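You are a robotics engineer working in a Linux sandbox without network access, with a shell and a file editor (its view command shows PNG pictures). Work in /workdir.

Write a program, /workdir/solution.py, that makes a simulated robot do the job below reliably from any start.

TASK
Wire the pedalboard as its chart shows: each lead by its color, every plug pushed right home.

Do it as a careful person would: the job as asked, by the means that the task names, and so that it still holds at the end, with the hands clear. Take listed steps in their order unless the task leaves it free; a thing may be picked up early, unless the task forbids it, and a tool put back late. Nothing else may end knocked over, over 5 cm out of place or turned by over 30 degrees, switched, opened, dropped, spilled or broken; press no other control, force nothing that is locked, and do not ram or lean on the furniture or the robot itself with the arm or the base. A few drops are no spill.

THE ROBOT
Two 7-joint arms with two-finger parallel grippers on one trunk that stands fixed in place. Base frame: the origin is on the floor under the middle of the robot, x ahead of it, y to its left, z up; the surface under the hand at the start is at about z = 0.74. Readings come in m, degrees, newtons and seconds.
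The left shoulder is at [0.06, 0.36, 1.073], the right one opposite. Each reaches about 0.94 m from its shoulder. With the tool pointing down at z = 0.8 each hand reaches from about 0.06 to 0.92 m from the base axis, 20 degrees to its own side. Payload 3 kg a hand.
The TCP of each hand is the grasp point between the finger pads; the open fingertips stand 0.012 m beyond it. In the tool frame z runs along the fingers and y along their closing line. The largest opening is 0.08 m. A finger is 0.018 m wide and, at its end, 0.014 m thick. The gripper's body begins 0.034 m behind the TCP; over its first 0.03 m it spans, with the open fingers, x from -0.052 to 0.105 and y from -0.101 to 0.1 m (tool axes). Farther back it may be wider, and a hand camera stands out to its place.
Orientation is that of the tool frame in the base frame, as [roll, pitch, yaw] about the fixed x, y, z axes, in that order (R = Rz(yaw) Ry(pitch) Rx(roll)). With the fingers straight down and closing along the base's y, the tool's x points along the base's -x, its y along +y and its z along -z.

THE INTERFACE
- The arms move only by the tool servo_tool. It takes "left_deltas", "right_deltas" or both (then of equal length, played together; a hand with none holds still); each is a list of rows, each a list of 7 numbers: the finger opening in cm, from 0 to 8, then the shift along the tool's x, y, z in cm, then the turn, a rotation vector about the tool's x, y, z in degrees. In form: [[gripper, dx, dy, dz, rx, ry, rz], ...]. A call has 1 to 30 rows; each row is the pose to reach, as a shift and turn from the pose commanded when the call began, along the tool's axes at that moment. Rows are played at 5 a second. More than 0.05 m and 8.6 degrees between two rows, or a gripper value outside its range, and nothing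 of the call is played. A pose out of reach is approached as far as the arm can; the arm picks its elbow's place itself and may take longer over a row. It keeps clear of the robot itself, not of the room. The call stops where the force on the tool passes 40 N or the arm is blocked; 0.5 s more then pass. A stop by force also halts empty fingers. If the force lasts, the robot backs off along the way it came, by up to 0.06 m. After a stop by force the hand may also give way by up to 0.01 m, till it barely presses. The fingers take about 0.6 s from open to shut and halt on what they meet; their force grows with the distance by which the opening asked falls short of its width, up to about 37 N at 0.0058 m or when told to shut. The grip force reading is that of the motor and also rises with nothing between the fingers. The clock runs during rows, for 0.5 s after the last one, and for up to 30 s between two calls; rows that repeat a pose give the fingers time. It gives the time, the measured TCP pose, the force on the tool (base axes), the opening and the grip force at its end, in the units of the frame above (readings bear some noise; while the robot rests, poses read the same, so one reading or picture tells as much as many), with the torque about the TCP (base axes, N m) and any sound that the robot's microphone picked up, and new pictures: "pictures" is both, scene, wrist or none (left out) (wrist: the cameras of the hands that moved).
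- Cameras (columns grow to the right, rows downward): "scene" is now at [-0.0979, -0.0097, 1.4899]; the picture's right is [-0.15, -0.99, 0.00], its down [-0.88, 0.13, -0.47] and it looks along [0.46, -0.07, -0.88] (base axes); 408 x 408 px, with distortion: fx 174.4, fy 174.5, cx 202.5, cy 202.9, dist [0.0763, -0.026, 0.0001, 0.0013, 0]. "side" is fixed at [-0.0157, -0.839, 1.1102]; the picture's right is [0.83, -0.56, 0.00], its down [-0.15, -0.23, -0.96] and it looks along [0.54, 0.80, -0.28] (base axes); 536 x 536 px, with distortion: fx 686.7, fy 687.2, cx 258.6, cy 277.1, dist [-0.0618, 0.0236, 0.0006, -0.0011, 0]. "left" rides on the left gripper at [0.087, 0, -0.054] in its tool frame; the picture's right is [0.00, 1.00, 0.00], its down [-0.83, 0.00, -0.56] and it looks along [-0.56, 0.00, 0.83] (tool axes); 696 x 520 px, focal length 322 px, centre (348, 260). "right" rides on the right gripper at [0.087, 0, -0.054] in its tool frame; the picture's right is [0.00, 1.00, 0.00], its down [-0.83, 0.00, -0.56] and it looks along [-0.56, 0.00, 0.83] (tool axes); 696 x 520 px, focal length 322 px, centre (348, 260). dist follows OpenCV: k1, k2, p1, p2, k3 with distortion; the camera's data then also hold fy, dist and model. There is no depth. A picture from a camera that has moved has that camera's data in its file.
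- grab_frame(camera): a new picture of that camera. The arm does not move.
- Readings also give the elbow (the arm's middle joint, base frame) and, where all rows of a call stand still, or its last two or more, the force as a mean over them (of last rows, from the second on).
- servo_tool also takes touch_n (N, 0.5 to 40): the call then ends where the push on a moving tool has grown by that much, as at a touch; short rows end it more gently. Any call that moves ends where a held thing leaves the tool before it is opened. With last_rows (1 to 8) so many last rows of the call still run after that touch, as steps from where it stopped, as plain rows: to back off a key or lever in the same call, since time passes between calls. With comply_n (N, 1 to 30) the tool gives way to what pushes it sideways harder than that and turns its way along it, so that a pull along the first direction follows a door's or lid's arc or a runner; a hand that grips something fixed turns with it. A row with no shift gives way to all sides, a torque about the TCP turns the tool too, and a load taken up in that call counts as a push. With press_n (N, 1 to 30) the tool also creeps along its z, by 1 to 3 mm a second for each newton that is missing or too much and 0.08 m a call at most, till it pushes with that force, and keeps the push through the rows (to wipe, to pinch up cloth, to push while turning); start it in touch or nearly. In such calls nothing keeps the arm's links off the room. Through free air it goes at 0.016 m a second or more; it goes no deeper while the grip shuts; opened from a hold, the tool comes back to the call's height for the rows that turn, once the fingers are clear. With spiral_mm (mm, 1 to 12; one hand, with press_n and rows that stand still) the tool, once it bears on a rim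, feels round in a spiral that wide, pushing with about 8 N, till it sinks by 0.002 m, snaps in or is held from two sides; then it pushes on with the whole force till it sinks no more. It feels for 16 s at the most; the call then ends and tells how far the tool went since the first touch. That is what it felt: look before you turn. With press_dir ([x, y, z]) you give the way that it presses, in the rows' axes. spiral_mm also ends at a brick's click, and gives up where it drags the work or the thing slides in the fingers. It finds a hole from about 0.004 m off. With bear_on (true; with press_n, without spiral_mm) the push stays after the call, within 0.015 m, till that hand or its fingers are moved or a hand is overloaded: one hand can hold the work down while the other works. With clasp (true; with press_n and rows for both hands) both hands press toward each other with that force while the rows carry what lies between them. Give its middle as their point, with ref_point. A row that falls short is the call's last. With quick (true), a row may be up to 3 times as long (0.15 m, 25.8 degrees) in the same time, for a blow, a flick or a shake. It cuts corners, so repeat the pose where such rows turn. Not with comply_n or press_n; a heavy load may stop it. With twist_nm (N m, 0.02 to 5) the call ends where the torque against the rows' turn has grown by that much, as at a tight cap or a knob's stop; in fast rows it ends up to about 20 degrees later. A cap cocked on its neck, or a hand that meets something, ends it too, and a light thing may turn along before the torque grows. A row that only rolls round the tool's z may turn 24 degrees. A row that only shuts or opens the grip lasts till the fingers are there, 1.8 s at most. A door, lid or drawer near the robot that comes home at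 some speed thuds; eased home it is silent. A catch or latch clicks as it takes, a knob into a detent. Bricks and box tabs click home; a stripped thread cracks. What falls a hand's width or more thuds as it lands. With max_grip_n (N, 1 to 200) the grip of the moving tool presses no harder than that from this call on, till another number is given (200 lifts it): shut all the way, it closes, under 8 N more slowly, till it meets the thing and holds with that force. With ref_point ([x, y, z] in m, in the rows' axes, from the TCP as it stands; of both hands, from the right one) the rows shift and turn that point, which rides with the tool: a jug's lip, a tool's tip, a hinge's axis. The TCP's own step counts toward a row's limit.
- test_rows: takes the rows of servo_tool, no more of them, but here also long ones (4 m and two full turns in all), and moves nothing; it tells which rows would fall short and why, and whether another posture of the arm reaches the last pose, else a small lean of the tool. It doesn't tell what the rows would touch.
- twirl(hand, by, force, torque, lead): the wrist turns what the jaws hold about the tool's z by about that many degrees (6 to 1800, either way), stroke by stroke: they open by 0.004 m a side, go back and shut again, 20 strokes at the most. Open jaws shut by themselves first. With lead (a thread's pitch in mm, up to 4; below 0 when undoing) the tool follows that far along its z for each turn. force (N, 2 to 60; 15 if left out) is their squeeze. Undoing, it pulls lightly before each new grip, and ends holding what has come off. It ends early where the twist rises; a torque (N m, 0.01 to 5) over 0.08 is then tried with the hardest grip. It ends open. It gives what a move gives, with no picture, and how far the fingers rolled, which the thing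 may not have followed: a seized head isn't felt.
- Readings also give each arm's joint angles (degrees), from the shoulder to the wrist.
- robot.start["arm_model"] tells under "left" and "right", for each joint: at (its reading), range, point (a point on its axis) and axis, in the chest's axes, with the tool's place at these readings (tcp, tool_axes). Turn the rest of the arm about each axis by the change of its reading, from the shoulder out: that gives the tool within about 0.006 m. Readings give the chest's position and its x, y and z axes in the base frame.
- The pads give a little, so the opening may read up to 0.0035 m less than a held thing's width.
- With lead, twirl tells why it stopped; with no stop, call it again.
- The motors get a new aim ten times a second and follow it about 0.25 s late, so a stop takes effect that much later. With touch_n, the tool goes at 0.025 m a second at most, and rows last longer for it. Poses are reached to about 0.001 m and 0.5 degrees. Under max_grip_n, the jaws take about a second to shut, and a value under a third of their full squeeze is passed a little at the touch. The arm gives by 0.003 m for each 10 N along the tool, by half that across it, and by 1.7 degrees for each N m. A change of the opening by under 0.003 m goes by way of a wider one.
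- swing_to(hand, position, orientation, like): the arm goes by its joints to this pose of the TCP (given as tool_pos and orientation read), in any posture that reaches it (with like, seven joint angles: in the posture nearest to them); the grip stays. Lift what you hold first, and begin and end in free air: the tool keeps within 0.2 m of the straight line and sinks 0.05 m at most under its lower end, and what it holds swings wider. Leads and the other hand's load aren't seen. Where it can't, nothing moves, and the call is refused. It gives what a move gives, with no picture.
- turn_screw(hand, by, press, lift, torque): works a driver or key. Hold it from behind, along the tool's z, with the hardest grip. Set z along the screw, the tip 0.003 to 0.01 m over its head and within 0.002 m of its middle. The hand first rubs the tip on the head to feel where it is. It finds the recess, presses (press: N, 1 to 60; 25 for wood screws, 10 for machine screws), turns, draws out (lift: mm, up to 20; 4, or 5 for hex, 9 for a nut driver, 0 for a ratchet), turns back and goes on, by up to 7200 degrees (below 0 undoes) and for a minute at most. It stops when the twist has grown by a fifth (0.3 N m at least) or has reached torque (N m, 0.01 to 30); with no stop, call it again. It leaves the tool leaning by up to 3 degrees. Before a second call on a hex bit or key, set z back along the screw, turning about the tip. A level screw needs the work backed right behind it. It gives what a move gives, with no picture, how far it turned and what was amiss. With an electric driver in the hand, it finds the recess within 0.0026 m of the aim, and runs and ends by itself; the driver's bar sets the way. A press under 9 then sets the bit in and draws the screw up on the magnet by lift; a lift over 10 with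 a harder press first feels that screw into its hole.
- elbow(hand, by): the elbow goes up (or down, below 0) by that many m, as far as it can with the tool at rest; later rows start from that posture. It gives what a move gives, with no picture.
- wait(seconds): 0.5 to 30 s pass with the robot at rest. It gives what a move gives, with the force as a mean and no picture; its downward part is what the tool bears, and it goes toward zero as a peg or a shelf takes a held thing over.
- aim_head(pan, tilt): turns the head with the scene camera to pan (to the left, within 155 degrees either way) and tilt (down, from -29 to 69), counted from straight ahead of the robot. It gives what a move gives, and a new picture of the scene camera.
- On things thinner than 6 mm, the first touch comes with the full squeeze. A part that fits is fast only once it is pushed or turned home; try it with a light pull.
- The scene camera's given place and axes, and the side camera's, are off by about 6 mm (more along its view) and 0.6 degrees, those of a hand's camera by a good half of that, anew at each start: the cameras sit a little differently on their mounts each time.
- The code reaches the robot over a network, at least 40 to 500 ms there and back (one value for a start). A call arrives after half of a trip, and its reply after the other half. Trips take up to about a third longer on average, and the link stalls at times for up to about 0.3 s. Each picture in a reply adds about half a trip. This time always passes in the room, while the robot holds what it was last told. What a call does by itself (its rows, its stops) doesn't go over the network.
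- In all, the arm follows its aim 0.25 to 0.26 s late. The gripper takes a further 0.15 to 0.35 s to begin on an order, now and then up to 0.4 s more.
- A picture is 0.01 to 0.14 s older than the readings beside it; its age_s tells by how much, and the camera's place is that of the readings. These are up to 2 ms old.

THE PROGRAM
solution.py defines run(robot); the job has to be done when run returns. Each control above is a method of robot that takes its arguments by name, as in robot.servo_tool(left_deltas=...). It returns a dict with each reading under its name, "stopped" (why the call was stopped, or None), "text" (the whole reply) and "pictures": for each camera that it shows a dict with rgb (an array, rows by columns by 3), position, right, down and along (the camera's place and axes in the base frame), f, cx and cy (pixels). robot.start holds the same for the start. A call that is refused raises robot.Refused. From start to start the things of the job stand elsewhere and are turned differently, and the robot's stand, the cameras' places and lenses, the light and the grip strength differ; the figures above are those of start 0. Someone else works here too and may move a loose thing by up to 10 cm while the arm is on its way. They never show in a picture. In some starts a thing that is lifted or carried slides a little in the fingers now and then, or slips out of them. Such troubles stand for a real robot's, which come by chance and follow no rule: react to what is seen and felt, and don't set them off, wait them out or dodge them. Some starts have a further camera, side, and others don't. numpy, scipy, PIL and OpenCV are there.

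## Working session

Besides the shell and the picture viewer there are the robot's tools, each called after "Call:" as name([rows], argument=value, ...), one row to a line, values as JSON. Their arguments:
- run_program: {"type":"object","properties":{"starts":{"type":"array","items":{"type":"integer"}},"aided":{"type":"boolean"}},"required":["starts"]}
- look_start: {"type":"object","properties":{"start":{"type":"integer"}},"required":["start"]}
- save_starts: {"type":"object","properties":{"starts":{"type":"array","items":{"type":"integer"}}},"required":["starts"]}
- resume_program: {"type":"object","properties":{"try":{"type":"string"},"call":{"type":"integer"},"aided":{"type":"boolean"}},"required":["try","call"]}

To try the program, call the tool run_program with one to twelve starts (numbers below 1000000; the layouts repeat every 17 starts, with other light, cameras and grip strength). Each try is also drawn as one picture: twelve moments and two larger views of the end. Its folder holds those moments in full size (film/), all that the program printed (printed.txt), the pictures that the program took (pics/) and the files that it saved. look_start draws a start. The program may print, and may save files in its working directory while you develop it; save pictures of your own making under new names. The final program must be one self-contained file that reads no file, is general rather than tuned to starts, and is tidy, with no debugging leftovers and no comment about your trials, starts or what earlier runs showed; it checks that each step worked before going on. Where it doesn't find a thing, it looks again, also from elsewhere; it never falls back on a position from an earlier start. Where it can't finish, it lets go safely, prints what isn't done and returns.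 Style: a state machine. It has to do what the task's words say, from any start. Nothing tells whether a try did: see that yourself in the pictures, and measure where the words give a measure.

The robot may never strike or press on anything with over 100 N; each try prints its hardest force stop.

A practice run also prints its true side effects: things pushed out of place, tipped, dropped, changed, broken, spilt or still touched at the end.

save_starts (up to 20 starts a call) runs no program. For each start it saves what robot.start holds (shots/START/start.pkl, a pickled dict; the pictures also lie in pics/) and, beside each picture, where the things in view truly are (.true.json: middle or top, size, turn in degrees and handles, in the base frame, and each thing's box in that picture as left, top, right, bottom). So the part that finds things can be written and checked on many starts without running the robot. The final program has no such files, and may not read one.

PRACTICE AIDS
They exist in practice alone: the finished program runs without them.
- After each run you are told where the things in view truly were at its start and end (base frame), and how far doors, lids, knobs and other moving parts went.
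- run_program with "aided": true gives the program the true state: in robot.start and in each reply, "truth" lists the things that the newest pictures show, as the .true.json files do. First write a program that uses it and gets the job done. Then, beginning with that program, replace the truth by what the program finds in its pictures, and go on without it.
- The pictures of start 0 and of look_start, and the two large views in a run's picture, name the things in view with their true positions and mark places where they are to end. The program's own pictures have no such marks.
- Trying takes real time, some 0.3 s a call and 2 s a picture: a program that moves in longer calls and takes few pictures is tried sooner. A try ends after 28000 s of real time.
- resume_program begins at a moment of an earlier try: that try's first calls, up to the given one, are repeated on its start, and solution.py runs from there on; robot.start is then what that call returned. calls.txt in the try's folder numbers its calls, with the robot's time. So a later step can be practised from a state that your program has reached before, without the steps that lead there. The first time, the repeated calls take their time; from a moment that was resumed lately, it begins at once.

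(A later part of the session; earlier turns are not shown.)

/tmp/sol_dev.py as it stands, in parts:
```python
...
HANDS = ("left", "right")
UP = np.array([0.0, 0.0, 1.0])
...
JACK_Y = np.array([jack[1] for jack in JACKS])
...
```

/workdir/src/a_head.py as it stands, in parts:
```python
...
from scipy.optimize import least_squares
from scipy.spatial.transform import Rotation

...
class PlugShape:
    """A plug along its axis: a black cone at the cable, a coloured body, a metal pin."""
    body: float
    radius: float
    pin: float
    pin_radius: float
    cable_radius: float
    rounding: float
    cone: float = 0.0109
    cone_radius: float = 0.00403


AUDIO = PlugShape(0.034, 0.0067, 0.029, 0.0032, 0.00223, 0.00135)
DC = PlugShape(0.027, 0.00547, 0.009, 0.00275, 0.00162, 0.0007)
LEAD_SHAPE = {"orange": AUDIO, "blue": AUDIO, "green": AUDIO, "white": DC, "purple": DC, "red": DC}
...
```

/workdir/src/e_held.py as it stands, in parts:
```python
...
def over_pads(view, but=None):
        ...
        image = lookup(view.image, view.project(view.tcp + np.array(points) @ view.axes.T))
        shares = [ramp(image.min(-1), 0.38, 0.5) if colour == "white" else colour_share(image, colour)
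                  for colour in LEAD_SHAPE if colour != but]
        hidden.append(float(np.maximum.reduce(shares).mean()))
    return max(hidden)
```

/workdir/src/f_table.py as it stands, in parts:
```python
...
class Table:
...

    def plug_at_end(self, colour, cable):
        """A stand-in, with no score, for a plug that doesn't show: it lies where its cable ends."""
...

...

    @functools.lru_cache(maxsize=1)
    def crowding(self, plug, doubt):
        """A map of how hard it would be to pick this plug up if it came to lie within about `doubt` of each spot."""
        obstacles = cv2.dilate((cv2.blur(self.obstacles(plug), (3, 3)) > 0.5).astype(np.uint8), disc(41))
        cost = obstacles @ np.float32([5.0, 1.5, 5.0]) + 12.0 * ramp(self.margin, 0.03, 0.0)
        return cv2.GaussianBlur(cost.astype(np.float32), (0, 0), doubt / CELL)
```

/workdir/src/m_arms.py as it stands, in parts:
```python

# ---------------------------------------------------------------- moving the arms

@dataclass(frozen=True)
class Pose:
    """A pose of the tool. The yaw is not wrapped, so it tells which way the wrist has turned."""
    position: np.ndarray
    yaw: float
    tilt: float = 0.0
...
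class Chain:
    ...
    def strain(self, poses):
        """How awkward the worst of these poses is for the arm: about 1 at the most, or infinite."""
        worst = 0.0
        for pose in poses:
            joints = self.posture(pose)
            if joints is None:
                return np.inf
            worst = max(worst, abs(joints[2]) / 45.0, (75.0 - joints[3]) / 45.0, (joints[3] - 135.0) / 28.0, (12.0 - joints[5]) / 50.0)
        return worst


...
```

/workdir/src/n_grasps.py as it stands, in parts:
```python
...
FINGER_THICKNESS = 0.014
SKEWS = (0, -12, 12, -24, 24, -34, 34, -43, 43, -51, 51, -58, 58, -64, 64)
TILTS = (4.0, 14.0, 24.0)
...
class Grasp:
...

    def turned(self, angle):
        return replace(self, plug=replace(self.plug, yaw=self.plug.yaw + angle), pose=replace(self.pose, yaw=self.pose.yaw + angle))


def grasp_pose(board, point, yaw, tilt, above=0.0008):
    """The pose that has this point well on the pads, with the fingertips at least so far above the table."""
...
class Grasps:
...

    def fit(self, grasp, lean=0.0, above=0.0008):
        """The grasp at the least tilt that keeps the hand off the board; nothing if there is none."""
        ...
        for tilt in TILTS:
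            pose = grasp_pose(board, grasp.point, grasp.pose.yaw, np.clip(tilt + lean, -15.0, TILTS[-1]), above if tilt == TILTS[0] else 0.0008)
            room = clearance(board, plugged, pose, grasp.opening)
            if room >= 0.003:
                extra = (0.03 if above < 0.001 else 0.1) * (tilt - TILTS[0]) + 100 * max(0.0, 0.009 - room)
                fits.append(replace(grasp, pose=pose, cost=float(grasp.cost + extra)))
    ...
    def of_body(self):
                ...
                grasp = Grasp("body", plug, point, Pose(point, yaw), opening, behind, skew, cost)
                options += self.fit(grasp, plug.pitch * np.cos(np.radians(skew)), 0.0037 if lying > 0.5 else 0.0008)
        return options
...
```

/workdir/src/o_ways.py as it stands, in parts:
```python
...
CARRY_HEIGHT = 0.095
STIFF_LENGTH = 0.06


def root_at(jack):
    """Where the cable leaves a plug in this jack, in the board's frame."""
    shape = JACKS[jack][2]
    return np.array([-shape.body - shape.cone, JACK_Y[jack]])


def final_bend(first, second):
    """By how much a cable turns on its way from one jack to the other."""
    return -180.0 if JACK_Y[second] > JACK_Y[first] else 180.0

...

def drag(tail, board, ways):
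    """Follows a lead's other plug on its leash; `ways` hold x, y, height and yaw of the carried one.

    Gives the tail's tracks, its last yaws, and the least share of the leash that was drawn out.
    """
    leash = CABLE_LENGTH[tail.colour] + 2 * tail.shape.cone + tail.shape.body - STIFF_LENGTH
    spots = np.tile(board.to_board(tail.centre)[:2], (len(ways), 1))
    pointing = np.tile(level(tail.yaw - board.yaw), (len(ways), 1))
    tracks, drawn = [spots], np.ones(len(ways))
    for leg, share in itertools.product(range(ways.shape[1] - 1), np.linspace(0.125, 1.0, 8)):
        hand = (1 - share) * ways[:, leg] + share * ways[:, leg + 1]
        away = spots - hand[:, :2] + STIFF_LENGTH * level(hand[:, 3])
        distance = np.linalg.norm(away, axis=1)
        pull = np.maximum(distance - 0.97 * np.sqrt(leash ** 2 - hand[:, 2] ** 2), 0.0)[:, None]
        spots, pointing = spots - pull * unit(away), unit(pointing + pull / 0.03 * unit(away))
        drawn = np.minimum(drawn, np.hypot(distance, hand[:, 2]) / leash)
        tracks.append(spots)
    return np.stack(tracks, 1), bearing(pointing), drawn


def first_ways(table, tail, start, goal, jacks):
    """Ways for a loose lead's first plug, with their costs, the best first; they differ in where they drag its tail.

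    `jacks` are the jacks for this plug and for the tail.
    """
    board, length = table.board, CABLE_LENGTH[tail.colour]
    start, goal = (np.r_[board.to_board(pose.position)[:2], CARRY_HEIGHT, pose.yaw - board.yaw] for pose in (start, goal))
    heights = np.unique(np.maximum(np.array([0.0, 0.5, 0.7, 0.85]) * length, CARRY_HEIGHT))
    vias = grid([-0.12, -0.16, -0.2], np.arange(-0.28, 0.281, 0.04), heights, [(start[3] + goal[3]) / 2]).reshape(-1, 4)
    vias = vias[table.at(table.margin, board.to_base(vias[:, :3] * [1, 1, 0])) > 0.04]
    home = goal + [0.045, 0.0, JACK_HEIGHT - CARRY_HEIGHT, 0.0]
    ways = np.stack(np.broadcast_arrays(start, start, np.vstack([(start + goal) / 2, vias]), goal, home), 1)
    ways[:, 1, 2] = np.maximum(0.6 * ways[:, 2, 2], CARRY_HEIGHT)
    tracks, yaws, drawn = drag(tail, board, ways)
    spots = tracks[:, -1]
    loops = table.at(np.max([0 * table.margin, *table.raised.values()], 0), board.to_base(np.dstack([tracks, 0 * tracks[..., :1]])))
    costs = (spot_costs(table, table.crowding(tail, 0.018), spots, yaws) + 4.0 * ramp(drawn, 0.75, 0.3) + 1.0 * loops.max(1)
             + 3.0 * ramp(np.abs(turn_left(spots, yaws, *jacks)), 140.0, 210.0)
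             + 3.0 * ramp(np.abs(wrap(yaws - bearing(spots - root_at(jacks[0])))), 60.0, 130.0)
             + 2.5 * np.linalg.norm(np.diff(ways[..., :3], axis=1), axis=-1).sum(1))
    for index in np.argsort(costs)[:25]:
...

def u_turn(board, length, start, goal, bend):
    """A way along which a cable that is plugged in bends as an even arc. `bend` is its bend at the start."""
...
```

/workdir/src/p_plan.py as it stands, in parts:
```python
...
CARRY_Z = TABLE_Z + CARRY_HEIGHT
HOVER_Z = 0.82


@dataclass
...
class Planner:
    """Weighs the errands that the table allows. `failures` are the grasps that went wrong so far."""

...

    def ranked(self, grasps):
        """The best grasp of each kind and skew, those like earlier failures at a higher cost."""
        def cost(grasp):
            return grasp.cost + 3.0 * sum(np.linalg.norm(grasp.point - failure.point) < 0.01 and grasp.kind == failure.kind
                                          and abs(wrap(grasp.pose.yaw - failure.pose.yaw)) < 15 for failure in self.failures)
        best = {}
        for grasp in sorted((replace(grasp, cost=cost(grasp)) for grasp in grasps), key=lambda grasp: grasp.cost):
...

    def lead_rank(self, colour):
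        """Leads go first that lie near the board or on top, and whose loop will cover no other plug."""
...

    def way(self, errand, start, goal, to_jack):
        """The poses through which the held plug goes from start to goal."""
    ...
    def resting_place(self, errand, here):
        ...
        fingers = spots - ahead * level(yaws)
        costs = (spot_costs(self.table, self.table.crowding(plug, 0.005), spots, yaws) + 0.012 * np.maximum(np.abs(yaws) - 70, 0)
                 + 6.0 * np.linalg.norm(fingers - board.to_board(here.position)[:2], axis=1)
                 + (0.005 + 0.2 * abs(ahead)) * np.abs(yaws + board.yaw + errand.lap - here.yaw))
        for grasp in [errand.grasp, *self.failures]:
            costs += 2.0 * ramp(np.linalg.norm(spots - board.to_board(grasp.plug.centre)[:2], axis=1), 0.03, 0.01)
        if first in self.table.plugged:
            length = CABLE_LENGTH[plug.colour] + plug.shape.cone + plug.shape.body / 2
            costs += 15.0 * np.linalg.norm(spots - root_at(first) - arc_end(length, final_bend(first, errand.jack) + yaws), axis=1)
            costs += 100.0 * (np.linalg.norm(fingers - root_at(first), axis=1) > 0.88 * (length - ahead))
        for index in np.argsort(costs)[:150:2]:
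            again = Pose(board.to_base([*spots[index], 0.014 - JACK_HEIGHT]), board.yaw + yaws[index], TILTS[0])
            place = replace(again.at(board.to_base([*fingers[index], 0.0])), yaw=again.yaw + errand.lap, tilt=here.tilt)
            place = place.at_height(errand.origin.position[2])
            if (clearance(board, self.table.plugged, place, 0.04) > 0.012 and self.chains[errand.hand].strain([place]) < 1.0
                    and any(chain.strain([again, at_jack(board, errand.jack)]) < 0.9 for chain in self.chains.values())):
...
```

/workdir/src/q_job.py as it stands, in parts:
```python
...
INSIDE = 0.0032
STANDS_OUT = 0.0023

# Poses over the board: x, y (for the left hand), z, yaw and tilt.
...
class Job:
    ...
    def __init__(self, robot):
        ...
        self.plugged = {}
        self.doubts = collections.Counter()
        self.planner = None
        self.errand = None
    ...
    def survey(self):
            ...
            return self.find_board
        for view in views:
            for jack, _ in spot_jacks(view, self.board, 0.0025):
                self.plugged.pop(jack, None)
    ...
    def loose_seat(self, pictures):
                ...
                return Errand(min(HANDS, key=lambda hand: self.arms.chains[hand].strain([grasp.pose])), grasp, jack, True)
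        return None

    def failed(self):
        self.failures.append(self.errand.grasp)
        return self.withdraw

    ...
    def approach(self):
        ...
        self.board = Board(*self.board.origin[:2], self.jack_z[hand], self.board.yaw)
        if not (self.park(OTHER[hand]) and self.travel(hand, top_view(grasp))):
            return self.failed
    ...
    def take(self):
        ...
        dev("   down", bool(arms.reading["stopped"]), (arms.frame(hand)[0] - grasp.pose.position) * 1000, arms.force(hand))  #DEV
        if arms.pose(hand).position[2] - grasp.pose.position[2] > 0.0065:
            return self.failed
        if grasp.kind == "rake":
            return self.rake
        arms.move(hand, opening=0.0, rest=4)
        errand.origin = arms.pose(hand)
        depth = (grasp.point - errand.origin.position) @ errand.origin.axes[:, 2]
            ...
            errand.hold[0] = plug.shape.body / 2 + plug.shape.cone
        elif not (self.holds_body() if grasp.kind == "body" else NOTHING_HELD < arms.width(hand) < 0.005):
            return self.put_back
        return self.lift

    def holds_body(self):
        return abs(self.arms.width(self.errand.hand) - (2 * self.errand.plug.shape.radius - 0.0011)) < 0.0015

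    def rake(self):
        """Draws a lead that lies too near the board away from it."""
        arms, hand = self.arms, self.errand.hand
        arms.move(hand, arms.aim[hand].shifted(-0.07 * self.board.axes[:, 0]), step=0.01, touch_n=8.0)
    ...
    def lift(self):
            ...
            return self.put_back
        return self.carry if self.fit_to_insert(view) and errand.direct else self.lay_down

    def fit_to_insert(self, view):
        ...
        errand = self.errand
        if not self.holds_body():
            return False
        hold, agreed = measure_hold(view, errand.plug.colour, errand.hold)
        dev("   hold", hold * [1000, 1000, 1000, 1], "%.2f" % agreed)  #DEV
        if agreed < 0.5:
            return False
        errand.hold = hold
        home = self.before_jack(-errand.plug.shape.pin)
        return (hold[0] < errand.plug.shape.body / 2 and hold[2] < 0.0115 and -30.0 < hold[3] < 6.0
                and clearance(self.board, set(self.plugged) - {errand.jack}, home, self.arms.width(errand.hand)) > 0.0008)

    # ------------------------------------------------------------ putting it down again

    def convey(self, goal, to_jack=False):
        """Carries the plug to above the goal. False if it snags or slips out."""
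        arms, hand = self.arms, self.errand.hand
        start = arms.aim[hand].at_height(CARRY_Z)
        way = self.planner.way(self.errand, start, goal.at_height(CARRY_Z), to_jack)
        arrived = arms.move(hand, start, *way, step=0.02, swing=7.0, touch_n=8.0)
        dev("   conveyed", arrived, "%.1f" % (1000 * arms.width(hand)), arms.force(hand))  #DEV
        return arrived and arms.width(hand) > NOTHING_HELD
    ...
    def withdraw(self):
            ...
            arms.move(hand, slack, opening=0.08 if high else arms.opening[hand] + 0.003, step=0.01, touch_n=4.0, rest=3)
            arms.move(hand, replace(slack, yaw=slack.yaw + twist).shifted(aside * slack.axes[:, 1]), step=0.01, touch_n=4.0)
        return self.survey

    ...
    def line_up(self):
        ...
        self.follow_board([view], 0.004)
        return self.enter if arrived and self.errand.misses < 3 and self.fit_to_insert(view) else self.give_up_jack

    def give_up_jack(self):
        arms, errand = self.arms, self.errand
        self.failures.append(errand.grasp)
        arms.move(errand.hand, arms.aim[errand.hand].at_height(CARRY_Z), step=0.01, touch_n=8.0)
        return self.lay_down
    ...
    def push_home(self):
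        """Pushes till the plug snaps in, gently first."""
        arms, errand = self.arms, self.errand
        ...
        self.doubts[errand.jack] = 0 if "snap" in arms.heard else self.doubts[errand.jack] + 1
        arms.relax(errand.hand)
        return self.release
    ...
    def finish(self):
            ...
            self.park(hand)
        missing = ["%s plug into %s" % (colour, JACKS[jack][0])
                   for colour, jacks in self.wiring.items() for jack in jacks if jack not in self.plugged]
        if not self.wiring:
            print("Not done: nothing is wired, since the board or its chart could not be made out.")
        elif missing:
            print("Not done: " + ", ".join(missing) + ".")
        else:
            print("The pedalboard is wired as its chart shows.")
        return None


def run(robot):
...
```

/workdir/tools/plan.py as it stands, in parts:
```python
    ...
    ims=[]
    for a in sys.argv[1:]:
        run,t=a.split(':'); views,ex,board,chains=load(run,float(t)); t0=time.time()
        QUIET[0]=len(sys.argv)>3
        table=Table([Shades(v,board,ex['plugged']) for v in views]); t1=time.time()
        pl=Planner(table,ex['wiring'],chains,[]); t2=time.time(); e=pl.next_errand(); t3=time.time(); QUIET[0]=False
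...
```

```bash
cd /workdir && cp -r src /tmp/src_015 && python3 - <<'EOF'
import re
def sub(path, old, new, count=1):
    s=open(path).read()
    assert s.count(old)>=1, (path, old)
    assert count!=1 or s.count(old)==1, (path, old, s.count(old))
    open(path,'w').write(s.replace(old,new))

# ---- head
p='src/a_head.py'
sub(p,'''    """A plug along its axis: a black cone at the cable, a coloured body, a metal pin."""''',
 '''    """A plug along its axis: a black cone at the cable, a coloured body, a metal pin.

    `play` is how far it may seem to stand out of its jack when it is home.
    """''')
sub(p,'''    rounding: float
''','''    rounding: float
    play: float
''')
sub(p,'0.00223, 0.00135)','0.00223, 0.00135, 0.0015)')
sub(p,'0.00162, 0.0007)','0.00162, 0.0007, 0.0022)')
sub(p,'from scipy.spatial.transform import Rotation','from scipy.spatial.distance import cdist\nfrom scipy.spatial.transform import Rotation')

# ---- held
p='src/e_held.py'
sub(p,'''        shares = [ramp(image.min(-1), 0.38, 0.5) if colour == "white" else colour_share(image, colour)
                  for colour in LEAD_SHAPE if colour != but]
        hidden.append(float(np.maximum.reduce(shares).mean()))
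    return max(hidden)
''','''        shares = [colour_share(image, colour) for colour in LEAD_SHAPE if colour not in (but, "white")]
        hidden.append(float(np.maximum.reduce(shares).mean()))
    return max(hidden)


def pinched_colour(view):
    """The colour of the cable that comes out between the shut pads."""
    points = grid([0.0095], np.linspace(-0.005, 0.005, 21), np.linspace(0.007, 0.014, 8))[0]
    image = lookup(view.image, view.project(view.tcp + points @ view.axes.T))
    shares = {colour: 0.07 if colour == "white" else colour_share(image, colour).mean() for colour in LEAD_SHAPE}
    dev("   pinched", {colour: round(float(share), 2) for colour, share in shares.items() if share > 0.01})  #DEV
    return max(shares, key=shares.get)


def length_on_pads(shape, hold):
    """How much of the held plug's body lies between the pads."""
    centre, axis = hold_frame(hold)
    x, _, z = (centre + np.outer(np.arange(-shape.body / 2, shape.body / 2, 0.0005), axis)).T
    return 0.0005 * np.sum((np.abs(x) < 0.009) & (z < 0.012))
''')

# ---- table
p='src/f_table.py'
sub(p,'''    def plug_at_end(self, colour, cable):''','''    @functools.lru_cache
    def course(self, colour):
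        """Points along the middle of a loose lead, a fifth of a step apart."""
        lines = [np.vstack([plug.along(plug.shape.body / 2 - np.arange(0.0, 0.03, TRACE_STEP)), self.cable_of(plug)])
                 for plug in self.plugs[colour]]
        lines = [np.vstack([line, line[-1] + np.outer([1, 2, 3], line[-1] - line[-2])]) for line in lines]
        return np.vstack([np.zeros((0, 3))] + [line[:-1] + share * np.diff(line, axis=0) for line in lines for share in np.arange(5) / 5])

    def lies_on(self, upper, lower):
        """True if the two loose leads cross and it is the upper's colour that shows there."""
        near = cdist(self.course(upper)[:, :2], self.course(lower)[:, :2]) < 0.005
        if not near.any():
            return False
        hiding = self.at(self.lying[upper], self.course(lower)[near.any(0)]).sum()
        hidden = self.at(self.lying[lower], self.course(upper)[near.any(1)]).sum()
        return hiding > 1.3 * hidden + 1.5

    def plug_at_end(self, colour, cable):''')

# ---- arms
p='src/m_arms.py'
sub(p,'''        """How awkward the worst of these poses is for the arm: about 1 at the most, or infinite."""
        worst = 0.0
        for pose in poses:
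            joints = self.posture(pose)
            if joints is None:
                return np.inf
            worst = max(worst, abs(joints[2]) / 45.0, (75.0 - joints[3]) / 45.0, (joints[3] - 135.0) / 28.0, (12.0 - joints[5]) / 50.0)
''','''        """How awkward the worst of these poses is for the arm: 1 is as much as it should take."""
        worst, other_arm = 0.0, self.points[0, :2] * [1.0, -1.0]
        for pose in poses:
            joints = self.posture(pose)
            if joints is None:
                return np.inf
            wrist = pose.position - WRIST_LENGTH * pose.axes[:, 2]
            worst = max(worst, abs(joints[2]) / 45.0, (75.0 - joints[3]) / 45.0, (joints[3] - 135.0) / 28.0, (12.0 - joints[5]) / 50.0,
                        (0.36 - np.linalg.norm(wrist[:2] - other_arm)) / 0.125)
''')
sub(p,'''# ---------------------------------------------------------------- moving the arms

''','''
# ---------------------------------------------------------------- moving the arms

WRIST_LENGTH = 0.21


''')

# ---- grasps
p='src/n_grasps.py'
sub(p,'def grasp_pose(board, point, yaw, tilt, above=0.0008):','def grasp_pose(board, point, yaw, tilt, above=TIPS_ABOVE):')
sub(p,'SKEWS = (0,','TIPS_ABOVE = 0.001\nSKEWS = (0,')
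sub(p,'def fit(self, grasp, lean=0.0, above=0.0008):','def fit(self, grasp, lean=0.0, above=TIPS_ABOVE):')
sub(p,'above if tilt == TILTS[0] else 0.0008)','above if tilt == TILTS[0] else TIPS_ABOVE)')
sub(p,'(0.03 if above < 0.001 else 0.1)','(0.03 if above == TIPS_ABOVE else 0.1)')
sub(p,'0.0037 if lying > 0.5 else 0.0008)','0.0037 if lying > 0.5 else TIPS_ABOVE)')

# ---- ways
p='src/o_ways.py'
s=open(p).read()
a,b=s.index('def drag('),s.index('def u_turn(')
s=s[:a]+'''def drag(tail, board, ways):
    """Follows a lead's other plug on its leash; `ways` hold x, y, height and yaw of the carried one.

    Gives the tail's tracks, its last yaws, the least share of the leash that was drawn out, and
    how far the cable pushed the tail instead of pulling it.
    """
    leash, (span, sway) = lead_length(tail.colour) - STIFF_LENGTH, CABLE_PLAY[tail.colour]
    spots = np.tile(board.to_board(tail.centre)[:2], (len(ways), 1))
    pointing = np.tile(level(tail.yaw - board.yaw), (len(ways), 1))
    tracks, drawn, pushed = [spots], np.ones(len(ways)), np.zeros(len(ways))
    for leg, share in itertools.product(range(ways.shape[1] - 1), np.linspace(0.125, 1.0, 8)):
        hand = (1 - share) * ways[:, leg] + share * ways[:, leg + 1]
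        anchor, back = hand[:, :2] - STIFF_LENGTH * level(hand[:, 3]), hand[:, 3] + 180.0
        distance, reach = np.linalg.norm(spots - anchor, axis=1), 0.97 * np.sqrt(leash ** 2 - hand[:, 2] ** 2)
        away = level(back + np.clip(wrap(bearing(spots - anchor) - back), -sway, sway))
        spots = anchor + np.clip(distance, span * reach, reach)[:, None] * away
        pointing = unit(pointing + np.linalg.norm(spots - tracks[-1], axis=1, keepdims=True) / 0.03 * away)
        drawn = np.minimum(drawn, np.hypot(distance, hand[:, 2]) / leash)
        pushed += np.maximum(span * reach - distance, 0.0)
        tracks.append(spots)
    return np.stack(tracks, 1), bearing(pointing), drawn, pushed


def first_ways(table, tail, start, goal, jacks):
    """Ways for a loose lead's first plug, with their costs, the best first; they differ in where they drag its tail.

    `jacks` are the jacks for this plug and for the tail.
    """
    board, length = table.board, CABLE_LENGTH[tail.colour]
    start, goal = (np.r_[board.to_board(pose.position)[:2], CARRY_HEIGHT, pose.yaw - board.yaw] for pose in (start, goal))
    heights = [CARRY_HEIGHT, *(length * np.array([0.5, 0.7, 0.85] if length > 0.2 else []))]
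    vias = grid([-0.12, -0.16, -0.2], np.arange(-0.28, 0.281, 0.04), heights, [(start[3] + goal[3]) / 2]).reshape(-1, 4)
    vias = vias[table.at(table.margin, board.to_base(vias[:, :3] * [1, 1, 0])) > 0.04]
    home = goal + [0.045, 0.0, JACK_HEIGHT - CARRY_HEIGHT, 0.0]
    ways = np.stack(np.broadcast_arrays(start, start, np.vstack([(start + goal) / 2, vias]), goal, home), 1)
    ways[:, 1, 2] = np.maximum(0.6 * ways[:, 2, 2], CARRY_HEIGHT)
    tracks, yaws, drawn, pushed = drag(tail, board, ways)
    spots, tracks = tracks[:, -1], board.to_base(np.dstack([tracks, 0 * tracks[..., :1]]))
    loops = table.at(np.max([0 * table.margin, *table.raised.values()], 0), tracks)
    turns = turn_left(spots, yaws, *jacks)
    costs = (spot_costs(table, table.crowding(tail, 0.018), spots, yaws) + 4.0 * ramp(drawn, 0.75, 0.3) + 8.0 * pushed
             + 1.0 * loops.max(1) + 2.0 * ramp(table.at(table.margin, tracks[:, 8:]).min(1), 0.02, -0.04)
             + 3.0 * ramp(turns, 110.0, 170.0) + 3.0 * ramp(turns, -160.0, -230.0)
             + 3.0 * ramp(np.abs(wrap(yaws - bearing(spots - root_at(jacks[0])))), 60.0, 130.0)
             + 2.5 * np.linalg.norm(np.diff(ways[..., :3], axis=1), axis=-1).sum(1))
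    for index in np.argsort(costs)[:25]:
        first_ways.tail = spots[index] * 1000, round(yaws[index]), "%.2f %.2f" % (drawn[index], pushed[index])  #DEV
        yield float(costs[index]), [Pose(board.to_base([x, y, height - JACK_HEIGHT]), board.yaw + yaw) for x, y, height, yaw in ways[index, 1:3]]


'''+s[b:]
s=s.replace('''STIFF_LENGTH = 0.06

''','''STIFF_LENGTH = 0.06

# How far a cable bends before it shoves its free end about: the least share of its length that it spans, and its sway.
CABLE_PLAY = {"orange": (0.97, 50.0), "green": (0.97, 50.0), "blue": (0.83, 85.0),
              "white": (0.6, 110.0), "purple": (0.6, 110.0), "red": (0.6, 110.0)}


def lead_length(colour):
    """From the middle of one plug to that of the other."""
    return CABLE_LENGTH[colour] + 2 * LEAD_SHAPE[colour].cone + LEAD_SHAPE[colour].body

''')
open(p,'w').write(s)
EOF
head -5 src/m_arms.py; tail -c 200 src/f_table.py | cat -A | tail -2
```

```text
# ---------------------------------------------------------------- moving the arms

WRIST_LENGTH = 0.21
        cost = obstacles @ np.float32([5.0, 1.5, 5.0]) + 12.0 * ramp(self.margin, 0.03, 0.0)$
        return cv2.GaussianBlur(cost.astype(np.float32), (0, 0), doubt / CELL)$
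```

```bash
cd /workdir && python3 - <<'EOF'
def sub(path, old, new):
    s=open(path).read()
    assert s.count(old)==1, (path, old, s.count(old))
    open(path,'w').write(s.replace(old,new))
def between(path, a, b, new):
    s=open(path).read(); i=s.index(a); j=s.index(b,i)
    open(path,'w').write(s[:i]+new+s[j:])

p='src/p_plan.py'
sub(p,'HOVER_Z = 0.82\n','HOVER_Z = 0.82\nFAIR_COST = 8.0\n')
sub(p,'`failures` are the grasps that went wrong so far.','`failures` are the errands that went wrong so far.')
between(p,'    def ranked(self, grasps):','        best = {}','''    def ranked(self, grasps):
        """The best grasp of each kind and skew, those like earlier failures at a higher cost."""
        def cost(grasp):
            return grasp.cost + 3.0 * sum(grasp.like(failure.grasp) for failure in self.failures)
''')
between(p,'    def lead_rank(self, colour):','    def way(self, errand','''    def lead_order(self, begun):
        """A lead that was begun comes first, then those nearest to the board, each after any that lie on it."""
        table, order = self.table, []
        loose = [colour for colour in self.wiring if len(self.open_jacks(colour)) == 2]

        def urgency(colour):
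            nearest = min((-self.board.to_board(plug.centre)[0] for plug in table.plugs[colour]), default=1.0)
            return colour in loose, colour != begun, nearest

        def add(colour, beneath):
            for other in loose if colour in loose else ():
                if other not in beneath and table.lies_on(other, colour):
                    add(other, beneath + [other])
            if colour not in order:
                order.append(colour)

        for colour in sorted(filter(self.open_jacks, self.wiring), key=urgency):
            add(colour, [colour])
        return sorted(order, key=lambda colour: self.setbacks(colour) // 3)

    @functools.lru_cache
    def choices(self, colour):
        """The grasps for the next plug of this lead, each with its rank and its jack, the best first."""
        table, board, jacks, choices = self.table, self.board, self.open_jacks(colour), []
        plugs, first = table.plugs[colour], self.other_jack(colour, jacks[0])
        if len(jacks) == 1 and not plugs:
            plugs = [table.plug_at_end(colour, table.cable_from(first))]
        for plug in plugs:
            spot, yaw = board.to_board(plug.centre)[:2], wrap(plug.yaw - board.yaw)
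            plug = replace(plug, yaw=board.yaw + (turn_left(spot, yaw, first, jacks[0]) if len(jacks) == 1 else yaw))
            options, cable = Grasps(plug, table), table.cable_of(plug)
            grasps = self.ranked(options.of_body() + options.of_cable(cable) + options.rakes(cable))
            for jack in jacks:
                rank = 0.0
                if len(jacks) == 2:
                    rank = next(self.first_ways(plug, Pose(plug.centre, plug.yaw), at_jack(board, jack, 0.06), jack))[0]
                dev("  ", colour, jack, plug_text(board, plug), "%.1f" % rank, grasp_text(grasps[0]) if grasps else None)  #DEV
                choices += [(rank + grasp.cost, grasp, jack) for grasp in grasps]
        return sorted(choices, key=lambda choice: choice[0])

    def errands(self, grasp, jack):
        """The errands of the hands that can do this grasp, each with what it adds to the rank."""
        laps = [0.0, -360.0 * np.sign(grasp.pose.yaw)] if abs(grasp.pose.yaw) > 130 else [0.0]
        for hand, lap in itertools.product(HANDS, laps):
            turned = grasp.turned(lap)
            strain = self.chains[hand].strain([turned.pose, top_view(turned)])
            if strain < 1.0:
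                direct = grasp.kind == "body" and not lap and self.chains[hand].strain([at_jack(self.board, jack)]) < 1.0
                detour = grasp.kind == "body" and not direct
                failed = sum(failure.hand == hand and failure.plug.same_as(grasp.plug) for failure in self.failures)
                yield 4.0 * detour + strain ** 2 + 1.0 * failed, Errand(hand, turned, jack, direct, lap)

    def best_errand(self, colour, most_cost):
        least, best = np.inf, None
        for rank, grasp, jack in self.choices(colour):
            for extra, errand in self.errands(grasp, jack) if rank + 0.2 < least and grasp.cost < most_cost else ():
                if rank + extra < least:
                    least, best = rank + extra, errand
        return best

    def next_errand(self, begun):
        """The best errand of the first lead that has a fair one, or else of the first that has any."""
        order = self.lead_order(begun)
        dev("   order", order)  #DEV
        errands = (self.best_errand(colour, most_cost) for most_cost in (FAIR_COST, np.inf) for colour in order)
        return next(filter(None, errands), None)

''')
sub(p,'''        costs = (spot_costs(self.table, self.table.crowding(plug, 0.005), spots, yaws) + 0.012 * np.maximum(np.abs(yaws) - 70, 0)
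''','''        margins = self.table.at(self.table.margin, board.to_base(poses * [1, 1, 0]))
        costs = (spot_costs(self.table, self.table.crowding(plug, 0.005), spots, yaws)
                 + 0.012 * np.maximum(np.abs(yaws) - 70, 0) + 2.0 * ramp(margins, 0.07, 0.03)
''')
sub(p,'''        for grasp in [errand.grasp, *self.failures]:
            costs += 2.0 * ramp(np.linalg.norm(spots - board.to_board(grasp.plug.centre)[:2], axis=1), 0.03, 0.01)
''','''        for earlier in [errand, *self.failures]:
            costs += 2.0 * ramp(np.linalg.norm(spots - board.to_board(earlier.plug.centre)[:2], axis=1), 0.03, 0.01)
''')
sub(p,'''> 0.88 * (length - ahead))
''','''> 0.88 * (length - ahead))
        else:
            away = spots - board.to_board(self.tail_of(plug).centre)[:2]
            costs += 0.04 * np.maximum(np.abs(wrap(yaws - bearing(away))) - 20.0, 0.0)
            costs += 4.0 * ramp(np.linalg.norm(away, axis=1) / lead_length(plug.colour), 0.95, 0.6)
''')

p='src/n_grasps.py'
sub(p,'''    def turned(self, angle):''','''    def like(self, other):
        return (self.kind == other.kind and np.linalg.norm(self.point - other.point) < 0.01
                and abs(wrap(self.pose.yaw - other.pose.yaw)) < 15)

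    def turned(self, angle):''')

p='src/q_job.py'
sub(p,'''STANDS_OUT = 0.0023
''','''MOST_PRESSES = 3
''')
sub(p,'''        self.doubts = collections.Counter()
''','''        self.unheard = set()
        self.seen_home = set()
        self.presses = collections.Counter()
        self.begun = None
''')
between(p,'        for view in views:\n            for jack, _ in spot_jacks','    def failed(self):','''        self.errand = self.check_seats(views)
        if not self.errand and len(self.plugged) < 2 * len(self.wiring):
            self.planner = Planner(Table([self.shades(view) for view in views]), self.wiring, self.arms.chains, self.failures)
            self.errand = self.planner.next_errand(self.begun)
        if self.errand:
            self.idle, self.begun, self.seen_home = 0, self.errand.plug.colour, set()
            return self.approach
        self.idle += 1
        return self.finish if len(self.seen_home) == 2 * len(self.wiring) else self.survey

    def check_seats(self, views):
        """Notes which plugs are in their jacks. Gives an errand for one that stands out or was not heard to snap in."""
        outs = {jack: stands_out(views, self.board, jack) for jack in self.plugged}
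        dev("   seats", {jack: None if out is None else round(1000 * out, 1) for jack, out in outs.items()})  #DEV
        for jack in {jack for view in views for jack, _ in spot_jacks(view, self.board, 0.0025)} & set(outs):
            if outs[jack] is None or outs[jack] > 0.006:
                dev("   !! jack", jack, "is empty")  #DEV
                del self.plugged[jack], outs[jack]
        for jack, out in outs.items():
            shape = JACKS[jack][2]
            if out is not None and out <= shape.play:
                self.seen_home.add(jack)
            if (jack in self.unheard or (out or 0.0) > shape.play) and self.presses[jack] < MOST_PRESSES:
                self.presses[jack] += 1
                centre = self.board.to_base([SINKS_IN - shape.body / 2 - (out or 0.0), JACK_Y[jack], 0.0])
                plug = Plug(self.plugged[jack], centre, self.board.yaw)
                point = plug.along(-0.003)
                grasp = Grasp("seated", plug, point, grasp_pose(self.board, point, plug.yaw, TILTS[0]), 2 * shape.radius + 0.005, 0.003)
                return Errand(min(HANDS, key=lambda hand: self.arms.chains[hand].strain([grasp.pose])), grasp, jack, True)
        return None

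''')
sub(p,'''        self.failures.append(self.errand.grasp)
        return self.withdraw''','''        self.failures.append(self.errand)
        return self.withdraw''')
sub(p,'''        if not (self.park(OTHER[hand]) and self.travel(hand, top_view(grasp))):''',
'''        above = grasp.pose.at_height(TRAVEL_Z) if grasp.kind == "seated" else top_view(grasp)
        if not (self.park(OTHER[hand]) and self.travel(hand, above)):''')
sub(p,'''        if arms.pose(hand).position[2] - grasp.pose.position[2] > 0.0065:
            return self.failed
        if grasp.kind == "rake":
            return self.rake
        arms.move(hand, opening=0.0, rest=4)
''','''        too_high = arms.pose(hand).position[2] - grasp.pose.position[2]
        if too_high > 0.0065:
            return self.failed
        if grasp.kind == "rake":
            return self.rake
        arms.move(hand, arms.aim[hand].shifted(max(0.0, -too_high) * UP), opening=0.0, rest=4)
''')
sub(p,'''        elif not (self.holds_body() if grasp.kind == "body" else NOTHING_HELD < arms.width(hand) < 0.005):
            return self.put_back
        return self.lift
''','''        elif not (self.holds_body() if grasp.kind == "body" else NOTHING_HELD < arms.width(hand) < 0.005):
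            return self.put_back
        return self.lift if self.holds_body() else self.check_cable

    def check_cable(self):
        """Raises a pinched cable a little, to see that it is the right one."""
        arms, hand = self.arms, self.errand.hand
        raised = arms.move(hand, arms.aim[hand].shifted(0.02 * UP), step=0.005, touch_n=4.0, look=True)
        return self.lift if raised and pinched_colour(arms.view(hand)) == self.errand.plug.colour else self.put_back
''')
between(p,'        return self.carry if self.fit_to_insert(view)','    # ------------------------------------------------------------ putting it down','''        if not self.holds_body():
            return self.lay_down
        measured = self.note_hold(view, 0.8)
        return self.carry if errand.direct and (not measured or self.fit_to_insert()) else self.lay_down

    def note_hold(self, view, least_agreement):
        """Measures how the plug sits in the fingers. False if the picture leaves it in doubt."""
        hold, agreed = measure_hold(view, self.errand.plug.colour, self.errand.hold)
        dev("   hold", hold * [1000, 1000, 1000, 1], "%.2f" % agreed)  #DEV
        if agreed >= least_agreement:
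            self.errand.hold = hold
        return agreed >= least_agreement

    def fit_to_insert(self):
        """True if the plug can be pushed home as it is held."""
        errand, shape = self.errand, self.errand.plug.shape
        room = clearance(self.board, set(self.plugged) - {errand.jack}, self.before_jack(-shape.pin), self.arms.width(errand.hand))
        return length_on_pads(shape, errand.hold) > 0.007 and -30.0 < errand.hold[3] < 8.0 and room > 0.0008

''')
sub(p,'''            arms.move(hand, replace(slack, yaw=slack.yaw + twist).shifted(aside * slack.axes[:, 1]), step=0.01, touch_n=4.0)
''','''            shed = replace(slack, yaw=slack.yaw + twist).shifted(aside * slack.axes[:, 1])
            if arms.chains[hand].strain([shed]) < 1.0 and clearance(self.board, self.plugged, shed, arms.opening[hand]) > 0.003:
                arms.move(hand, shed, step=0.01, touch_n=4.0)
''')
sub(p,'''        return self.enter if arrived and self.errand.misses < 3 and self.fit_to_insert(view) else self.give_up_jack
''','''        fit = arrived and self.errand.misses < 3 and self.holds_body() and self.note_hold(view, 0.5) and self.fit_to_insert()
        return self.enter if fit else self.give_up_jack
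''')
sub(p,'self.failures.append(errand.grasp)\n        arms.move(errand.hand','self.failures.append(errand)\n        arms.move(errand.hand')
between(p,'        """Pushes till the plug snaps in, gently first."""','        arms.relax(errand.hand)','''        """Pushes till the plug snaps in or goes no farther, gently first."""
        arms, errand = self.arms, self.errand
        home, snapped = errand.plug.shape.pin + SINKS_IN, "snap" in arms.heard
        for beyond in (0.0045, 0.001, 0.001, 0.001):
            self.push(max(home, self.depth() + 0.002) + beyond, 30.0, 0.0015)
            snapped = snapped or "snap" in arms.heard
            if snapped or np.linalg.norm(arms.force(errand.hand)) > 24.0 or self.depth() > home + 0.0015:
                break
        self.unheard.discard(errand.jack)
        if errand.grasp.kind != "seated":
            self.plugged[errand.jack], self.presses[errand.jack] = errand.plug.colour, 0
            self.unheard.update([] if snapped else [errand.jack])
''')
between(p,'        missing = ["%s plug into %s"','        return None\n\n\ndef run','''        if not self.wiring:
            print("Not done: nothing is wired, since the board or its chart could not be made out.")
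        elif len(self.seen_home) == 2 * len(self.wiring):
            print("The pedalboard is wired as its chart shows.")
        for colour, jacks in self.wiring.items():
            for jack in sorted(set(jacks) - self.seen_home):
                fault = "was not seen to be right home in" if jack in self.plugged else "is not in"
                print("Not done: the %s lead's plug %s the jack %s." % (colour, fault, JACKS[jack][0]))
''')
EOF
sed -n '/def survey/,/def check_seats/p' src/q_job.py; sed -i 's/pl.next_errand()/pl.next_errand(None)/' tools/plan.py; python3 tools/plan.py 015_start0:59 015_start1:55 015_start2:56 015_start3:67 015_start4:56 015_start5:66 015_start7:62 015_start10:62 015_start11:58
```

```text
    def survey(self):
        """Looks the table over from both sides and checks what is plugged in."""
        if self.visits["survey"] > MOST_SURVEYS or self.idle > 2 * len(LOOKOUTS):
            return self.finish
        views = self.look_with_both({hand: self.over_board(hand, *LOOKOUTS[self.idle % len(LOOKOUTS)]) for hand in HANDS})
        if not self.follow_board(views, 0.008) and not self.idle:
            self.idle += len(LOOKOUTS)
            return self.find_board
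        self.errand = self.check_seats(views)
        if not self.errand and len(self.plugged) < 2 * len(self.wiring):
            self.planner = Planner(Table([self.shades(view) for view in views]), self.wiring, self.arms.chains, self.failures)
            self.errand = self.planner.next_errand(self.begun)
        if self.errand:
            self.idle, self.begun, self.seen_home = 0, self.errand.plug.colour, set()
            return self.approach
        self.idle += 1
        return self.finish if len(self.seen_home) == 2 * len(self.wiring) else self.survey

    def check_seats(self, views):
015_start0:59 0.7 0.7 0.7 ('right', 'green', 11, np.True_, '(d34 y-81 h6 yaw-79 p0 s1.00)', '[body skew-64 tilt24 open71 behind-3 z16 cost3.5]')
   via [ -54.9 -138.2   95. ] tail [-215.8  -91.5] 131 0.98 0.00
015_start1:55 0.6 0.7 0.8 ('left', 'green', 10, np.True_, '(d54 y285 h6 yaw78 p0 s0.87)', '[body skew58 tilt14 open62 behind-2 z16 cost2.6]')
   via [-120.   80.   95.] tail [-241.9  -93.3] 172 0.84 0.25
015_start2:56 0.6 0.7 0.7 ('right', 'purple', 5, np.True_, '(d234 y-40 h6 yaw170 p0 s1.00)', '[body skew0 tilt4 open25 behind2 z14 cost0.0]')
   via [-200. -280.  255.] tail [ -94.6 -223.9] -64 0.84 0.00
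015_start3:67 0.6 0.7 0.8 ('right', 'purple', 5, False, '(d55 y157 h6 yaw91 p0 s0.98)', '[rake skew0 tilt24 open0 behind39 z16 cost4.5]')
   place [-150.  135.] 90.0 2.2
015_start4:56 0.6 0.7 0.8 ('left', 'purple', 5, False, '(d56 y88 h6 yaw95 p0 s0.99)', '[rake skew0 tilt24 open0 behind39 z17 cost4.5]')
   place [-140.  150.] 70.0 2.6
015_start5:66 0.7 1.0 0.8 ('left', 'green', 10, np.True_, '(d45 y205 h5 yaw88 p0 s0.85)', '[body skew64 tilt24 open71 behind-3 z16 cost3.3]')
   via [-120.  -80.   95.] tail [-244.  -198.5] -143 0.80 0.28
015_start7:62 0.5 0.7 0.9 ('right', 'purple', 9, np.True_, '(d56 y-274 h6 yaw-86 p0 s0.92)', '[body skew-64 tilt14 open68 behind-3 z16 cost2.9]')
   via [-120.   -0.  255.] tail [-135.    86.7] 62 0.75 0.05
015_start10:62 0.5 0.8 1.0 ('left', 'purple', 9, np.True_, '(d72 y-298 h6 yaw-95 p0 s0.86)', '[body skew12 tilt4 open29 behind2 z14 cost0.5]')
   via [-200.   80.  255.] tail [-111.3  145.7] 43 0.78 0.01
015_start11:58 0.7 1.1 0.9 ('right', 'blue', 4, np.True_, '(d86 y254 h6 yaw98 p0 s1.00)', '[body skew-24 tilt4 open38 behind-3 z14 cost1.6]')
   via [-160.   80.   95.] tail [-155.1 -177.1] -86 0.77 0.06
```

```bash
cd /workdir && sed -i 's/QUIET\[0\]=len(sys.argv)>3/QUIET[0]=sys.argv[-1]=="q"/; s/for a in sys.argv\[1:\]:/for a in [x for x in sys.argv[1:] if x!="q"]:/' tools/plan.py && python3 tools/plan.py 015_start0:59 015_start1:55 015_start2:56 015_start3:67 015_start4:56 015_start5:66 015_start7:62 015_start10:62 015_start11:58 | cut -c1-150
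```

```text
   order ['green', 'purple', 'red', 'blue', 'white', 'orange']
   green 10 (d34 y-81 h6 yaw-79 p0 s1.00) 7.3 [body skew-64 tilt24 open71 behind-3 z16 cost3.5]
   green 11 (d34 y-81 h6 yaw-79 p0 s1.00) 3.0 [body skew-64 tilt24 open71 behind-3 z16 cost3.5]
   green 10 (d65 y149 h6 yaw95 p0 s0.96) 4.7 [body skew58 tilt24 open62 behind-2 z16 cost3.1]
   green 11 (d65 y149 h6 yaw95 p0 s0.96) 5.9 [body skew58 tilt24 open62 behind-2 z16 cost3.1]
015_start0:59 0.8 0.6 0.8 ('right', 'green', 11, np.True_, '(d34 y-81 h6 yaw-79 p0 s1.00)', '[body skew-64 tilt24 open71 behind-3 z16 cost3.5]')
   via [ -54.9 -138.2   95. ] tail [-215.8  -91.5] 131 0.98 0.00
   order ['green', 'purple', 'red', 'blue', 'white', 'orange']
   green 10 (d100 y63 h6 yaw-102 p0 s0.96) 6.8 [body skew34 tilt4 open44 behind1 z17 cost3.2]
   green 11 (d100 y63 h6 yaw-102 p0 s0.96) 5.6 [body skew34 tilt4 open44 behind1 z17 cost3.2]
   green 10 (d54 y285 h6 yaw78 p0 s0.87) 4.0 [body skew58 tilt14 open62 behind-2 z16 cost2.6]
   green 11 (d54 y285 h6 yaw78 p0 s0.87) 7.0 [body skew58 tilt14 open62 behind-2 z16 cost2.6]
015_start1:55 0.6 0.9 1.3 ('left', 'green', 10, np.True_, '(d54 y285 h6 yaw78 p0 s0.87)', '[body skew58 tilt14 open62 behind-2 z16 cost2.6]')
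   via [-120.   80.   95.] tail [-241.9  -93.3] 172 0.84 0.25
   order ['purple', 'red', 'green', 'blue', 'white', 'orange']
   purple 5 (d234 y-40 h6 yaw170 p0 s1.00) 5.6 [body skew0 tilt4 open25 behind2 z14 cost0.0]
   purple 9 (d234 y-40 h6 yaw170 p0 s1.00) 10.6 [body skew0 tilt4 open25 behind2 z14 cost0.0]
   purple 5 (d50 y159 h6 yaw87 p0 s0.99) 9.2 [rake skew0 tilt24 open0 behind39 z16 cost4.5]
   purple 9 (d50 y159 h6 yaw87 p0 s0.99) 15.4 [rake skew0 tilt24 open0 behind39 z16 cost4.5]
015_start2:56 0.6 0.7 0.7 ('right', 'purple', 5, np.True_, '(d234 y-40 h6 yaw170 p0 s1.00)', '[body skew0 tilt4 open25 behind2 z14 cost0.0]')
   via [-200. -280.  255.] tail [ -94.6 -223.9] -64 0.84 0.00
   order ['purple', 'green', 'red', 'blue', 'white', 'orange']
   purple 5 (d51 y-188 h6 yaw-91 p0 s0.99) 10.0 [body skew-64 tilt24 open68 behind-3 z16 cost3.2]
   purple 9 (d51 y-188 h6 yaw-91 p0 s0.99) 3.8 [body skew-64 tilt24 open68 behind-3 z16 cost3.2]
   purple 5 (d55 y157 h6 yaw91 p0 s0.98) 2.2 [rake skew0 tilt24 open0 behind39 z16 cost4.5]
   purple 9 (d55 y157 h6 yaw91 p0 s0.98) 7.2 [rake skew0 tilt24 open0 behind39 z16 cost4.5]
015_start3:67 0.7 0.8 0.9 ('right', 'purple', 5, False, '(d55 y157 h6 yaw91 p0 s0.98)', '[rake skew0 tilt24 open0 behind39 z16 cost4.5]')
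   place [-150.  135.] 90.0 2.2
   order ['purple', 'red', 'green', 'blue', 'white', 'orange']
   purple 5 (d56 y88 h6 yaw95 p0 s0.99) 2.3 [rake skew0 tilt24 open0 behind39 z17 cost4.5]
   purple 9 (d56 y88 h6 yaw95 p0 s0.99) 6.9 [rake skew0 tilt24 open0 behind39 z17 cost4.5]
   purple 5 (d26 y-253 h6 yaw-87 p0 s0.91) 8.5 [rake skew0 tilt24 open0 behind59 z17 cost4.7]
   purple 9 (d26 y-253 h6 yaw-87 p0 s0.91) 3.6 [rake skew0 tilt24 open0 behind59 z17 cost4.7]
015_start4:56 0.6 0.7 0.9 ('left', 'purple', 5, False, '(d56 y88 h6 yaw95 p0 s0.99)', '[rake skew0 tilt24 open0 behind39 z17 cost4.5]')
   place [-140.  150.] 70.0 2.6
   order ['green', 'purple', 'red', 'blue', 'orange', 'white']
   green 10 (d54 y-25 h5 yaw-92 p0 s0.95) 4.9 [body skew-64 tilt24 open71 behind-3 z16 cost3.2]
   green 11 (d54 y-25 h5 yaw-92 p0 s0.95) 3.4 [body skew-64 tilt24 open71 behind-3 z16 cost3.2]
   green 10 (d45 y205 h5 yaw88 p0 s0.85) 2.8 [body skew64 tilt24 open71 behind-3 z16 cost3.3]
   green 11 (d45 y205 h5 yaw88 p0 s0.85) 6.1 [body skew64 tilt24 open71 behind-3 z16 cost3.3]
015_start5:66 0.6 0.8 0.9 ('left', 'green', 10, np.True_, '(d45 y205 h5 yaw88 p0 s0.85)', '[body skew64 tilt24 open71 behind-3 z16 cost3.3]')
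   via [-120.  -80.   95.] tail [-244.  -198.5] -143 0.80 0.28
   order ['purple', 'red', 'green', 'blue', 'white', 'orange']
   purple 5 (d77 y71 h6 yaw94 p0 s0.99) 4.4 [rake skew0 tilt24 open0 behind39 z17 cost4.5]
   purple 9 (d77 y71 h6 yaw94 p0 s0.99) 6.5 [rake skew0 tilt24 open0 behind39 z17 cost4.5]
   purple 5 (d56 y-274 h6 yaw-86 p0 s0.92) 12.3 [body skew-64 tilt14 open68 behind-3 z16 cost2.9]
   purple 9 (d56 y-274 h6 yaw-86 p0 s0.92) 3.6 [body skew-64 tilt14 open68 behind-3 z16 cost2.9]
015_start7:62 0.9 1.0 1.1 ('right', 'purple', 9, np.True_, '(d56 y-274 h6 yaw-86 p0 s0.92)', '[body skew-64 tilt14 open68 behind-3 z16 cost2.9]')
   via [-120.   -0.  255.] tail [-135.    86.7] 62 0.75 0.05
   order ['purple', 'green', 'red', 'blue', 'white', 'orange']
   purple 5 (d45 y45 h6 yaw85 p0 s1.00) 3.9 [rake skew0 tilt24 open0 behind39 z16 cost4.5]
   purple 9 (d45 y45 h6 yaw85 p0 s1.00) 7.9 [rake skew0 tilt24 open0 behind39 z16 cost4.5]
   purple 5 (d72 y-298 h6 yaw-95 p0 s0.86) 10.2 [body skew12 tilt4 open29 behind2 z14 cost0.5]
   purple 9 (d72 y-298 h6 yaw-95 p0 s0.86) 4.0 [body skew12 tilt4 open29 behind2 z14 cost0.5]
015_start10:62 0.7 1.1 1.3 ('left', 'purple', 9, np.True_, '(d72 y-298 h6 yaw-95 p0 s0.86)', '[body skew12 tilt4 open29 behind2 z14 cost0.5]')
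   via [-200.   80.  255.] tail [-111.3  145.7] 43 0.78 0.01
   order ['blue', 'purple', 'green', 'red', 'white', 'orange']
   blue 4 (d39 y-107 h6 yaw-82 p0 s1.00) 17.9 [body skew-64 tilt24 open71 behind-3 z16 cost3.2]
   blue 8 (d39 y-107 h6 yaw-82 p0 s1.00) 2.2 [body skew-64 tilt24 open71 behind-3 z16 cost3.2]
   blue 4 (d86 y254 h6 yaw98 p0 s1.00) 2.5 [body skew-24 tilt4 open38 behind-3 z14 cost1.6]
   blue 8 (d86 y254 h6 yaw98 p0 s1.00) 9.8 [body skew-24 tilt4 open38 behind-3 z14 cost1.6]
015_start11:58 0.7 1.4 1.4 ('right', 'blue', 4, np.True_, '(d86 y254 h6 yaw98 p0 s1.00)', '[body skew-24 tilt4 open38 behind-3 z14 cost1.6]')
   via [-160.   80.   95.] tail [-155.1 -177.1] -86 0.77 0.06
```

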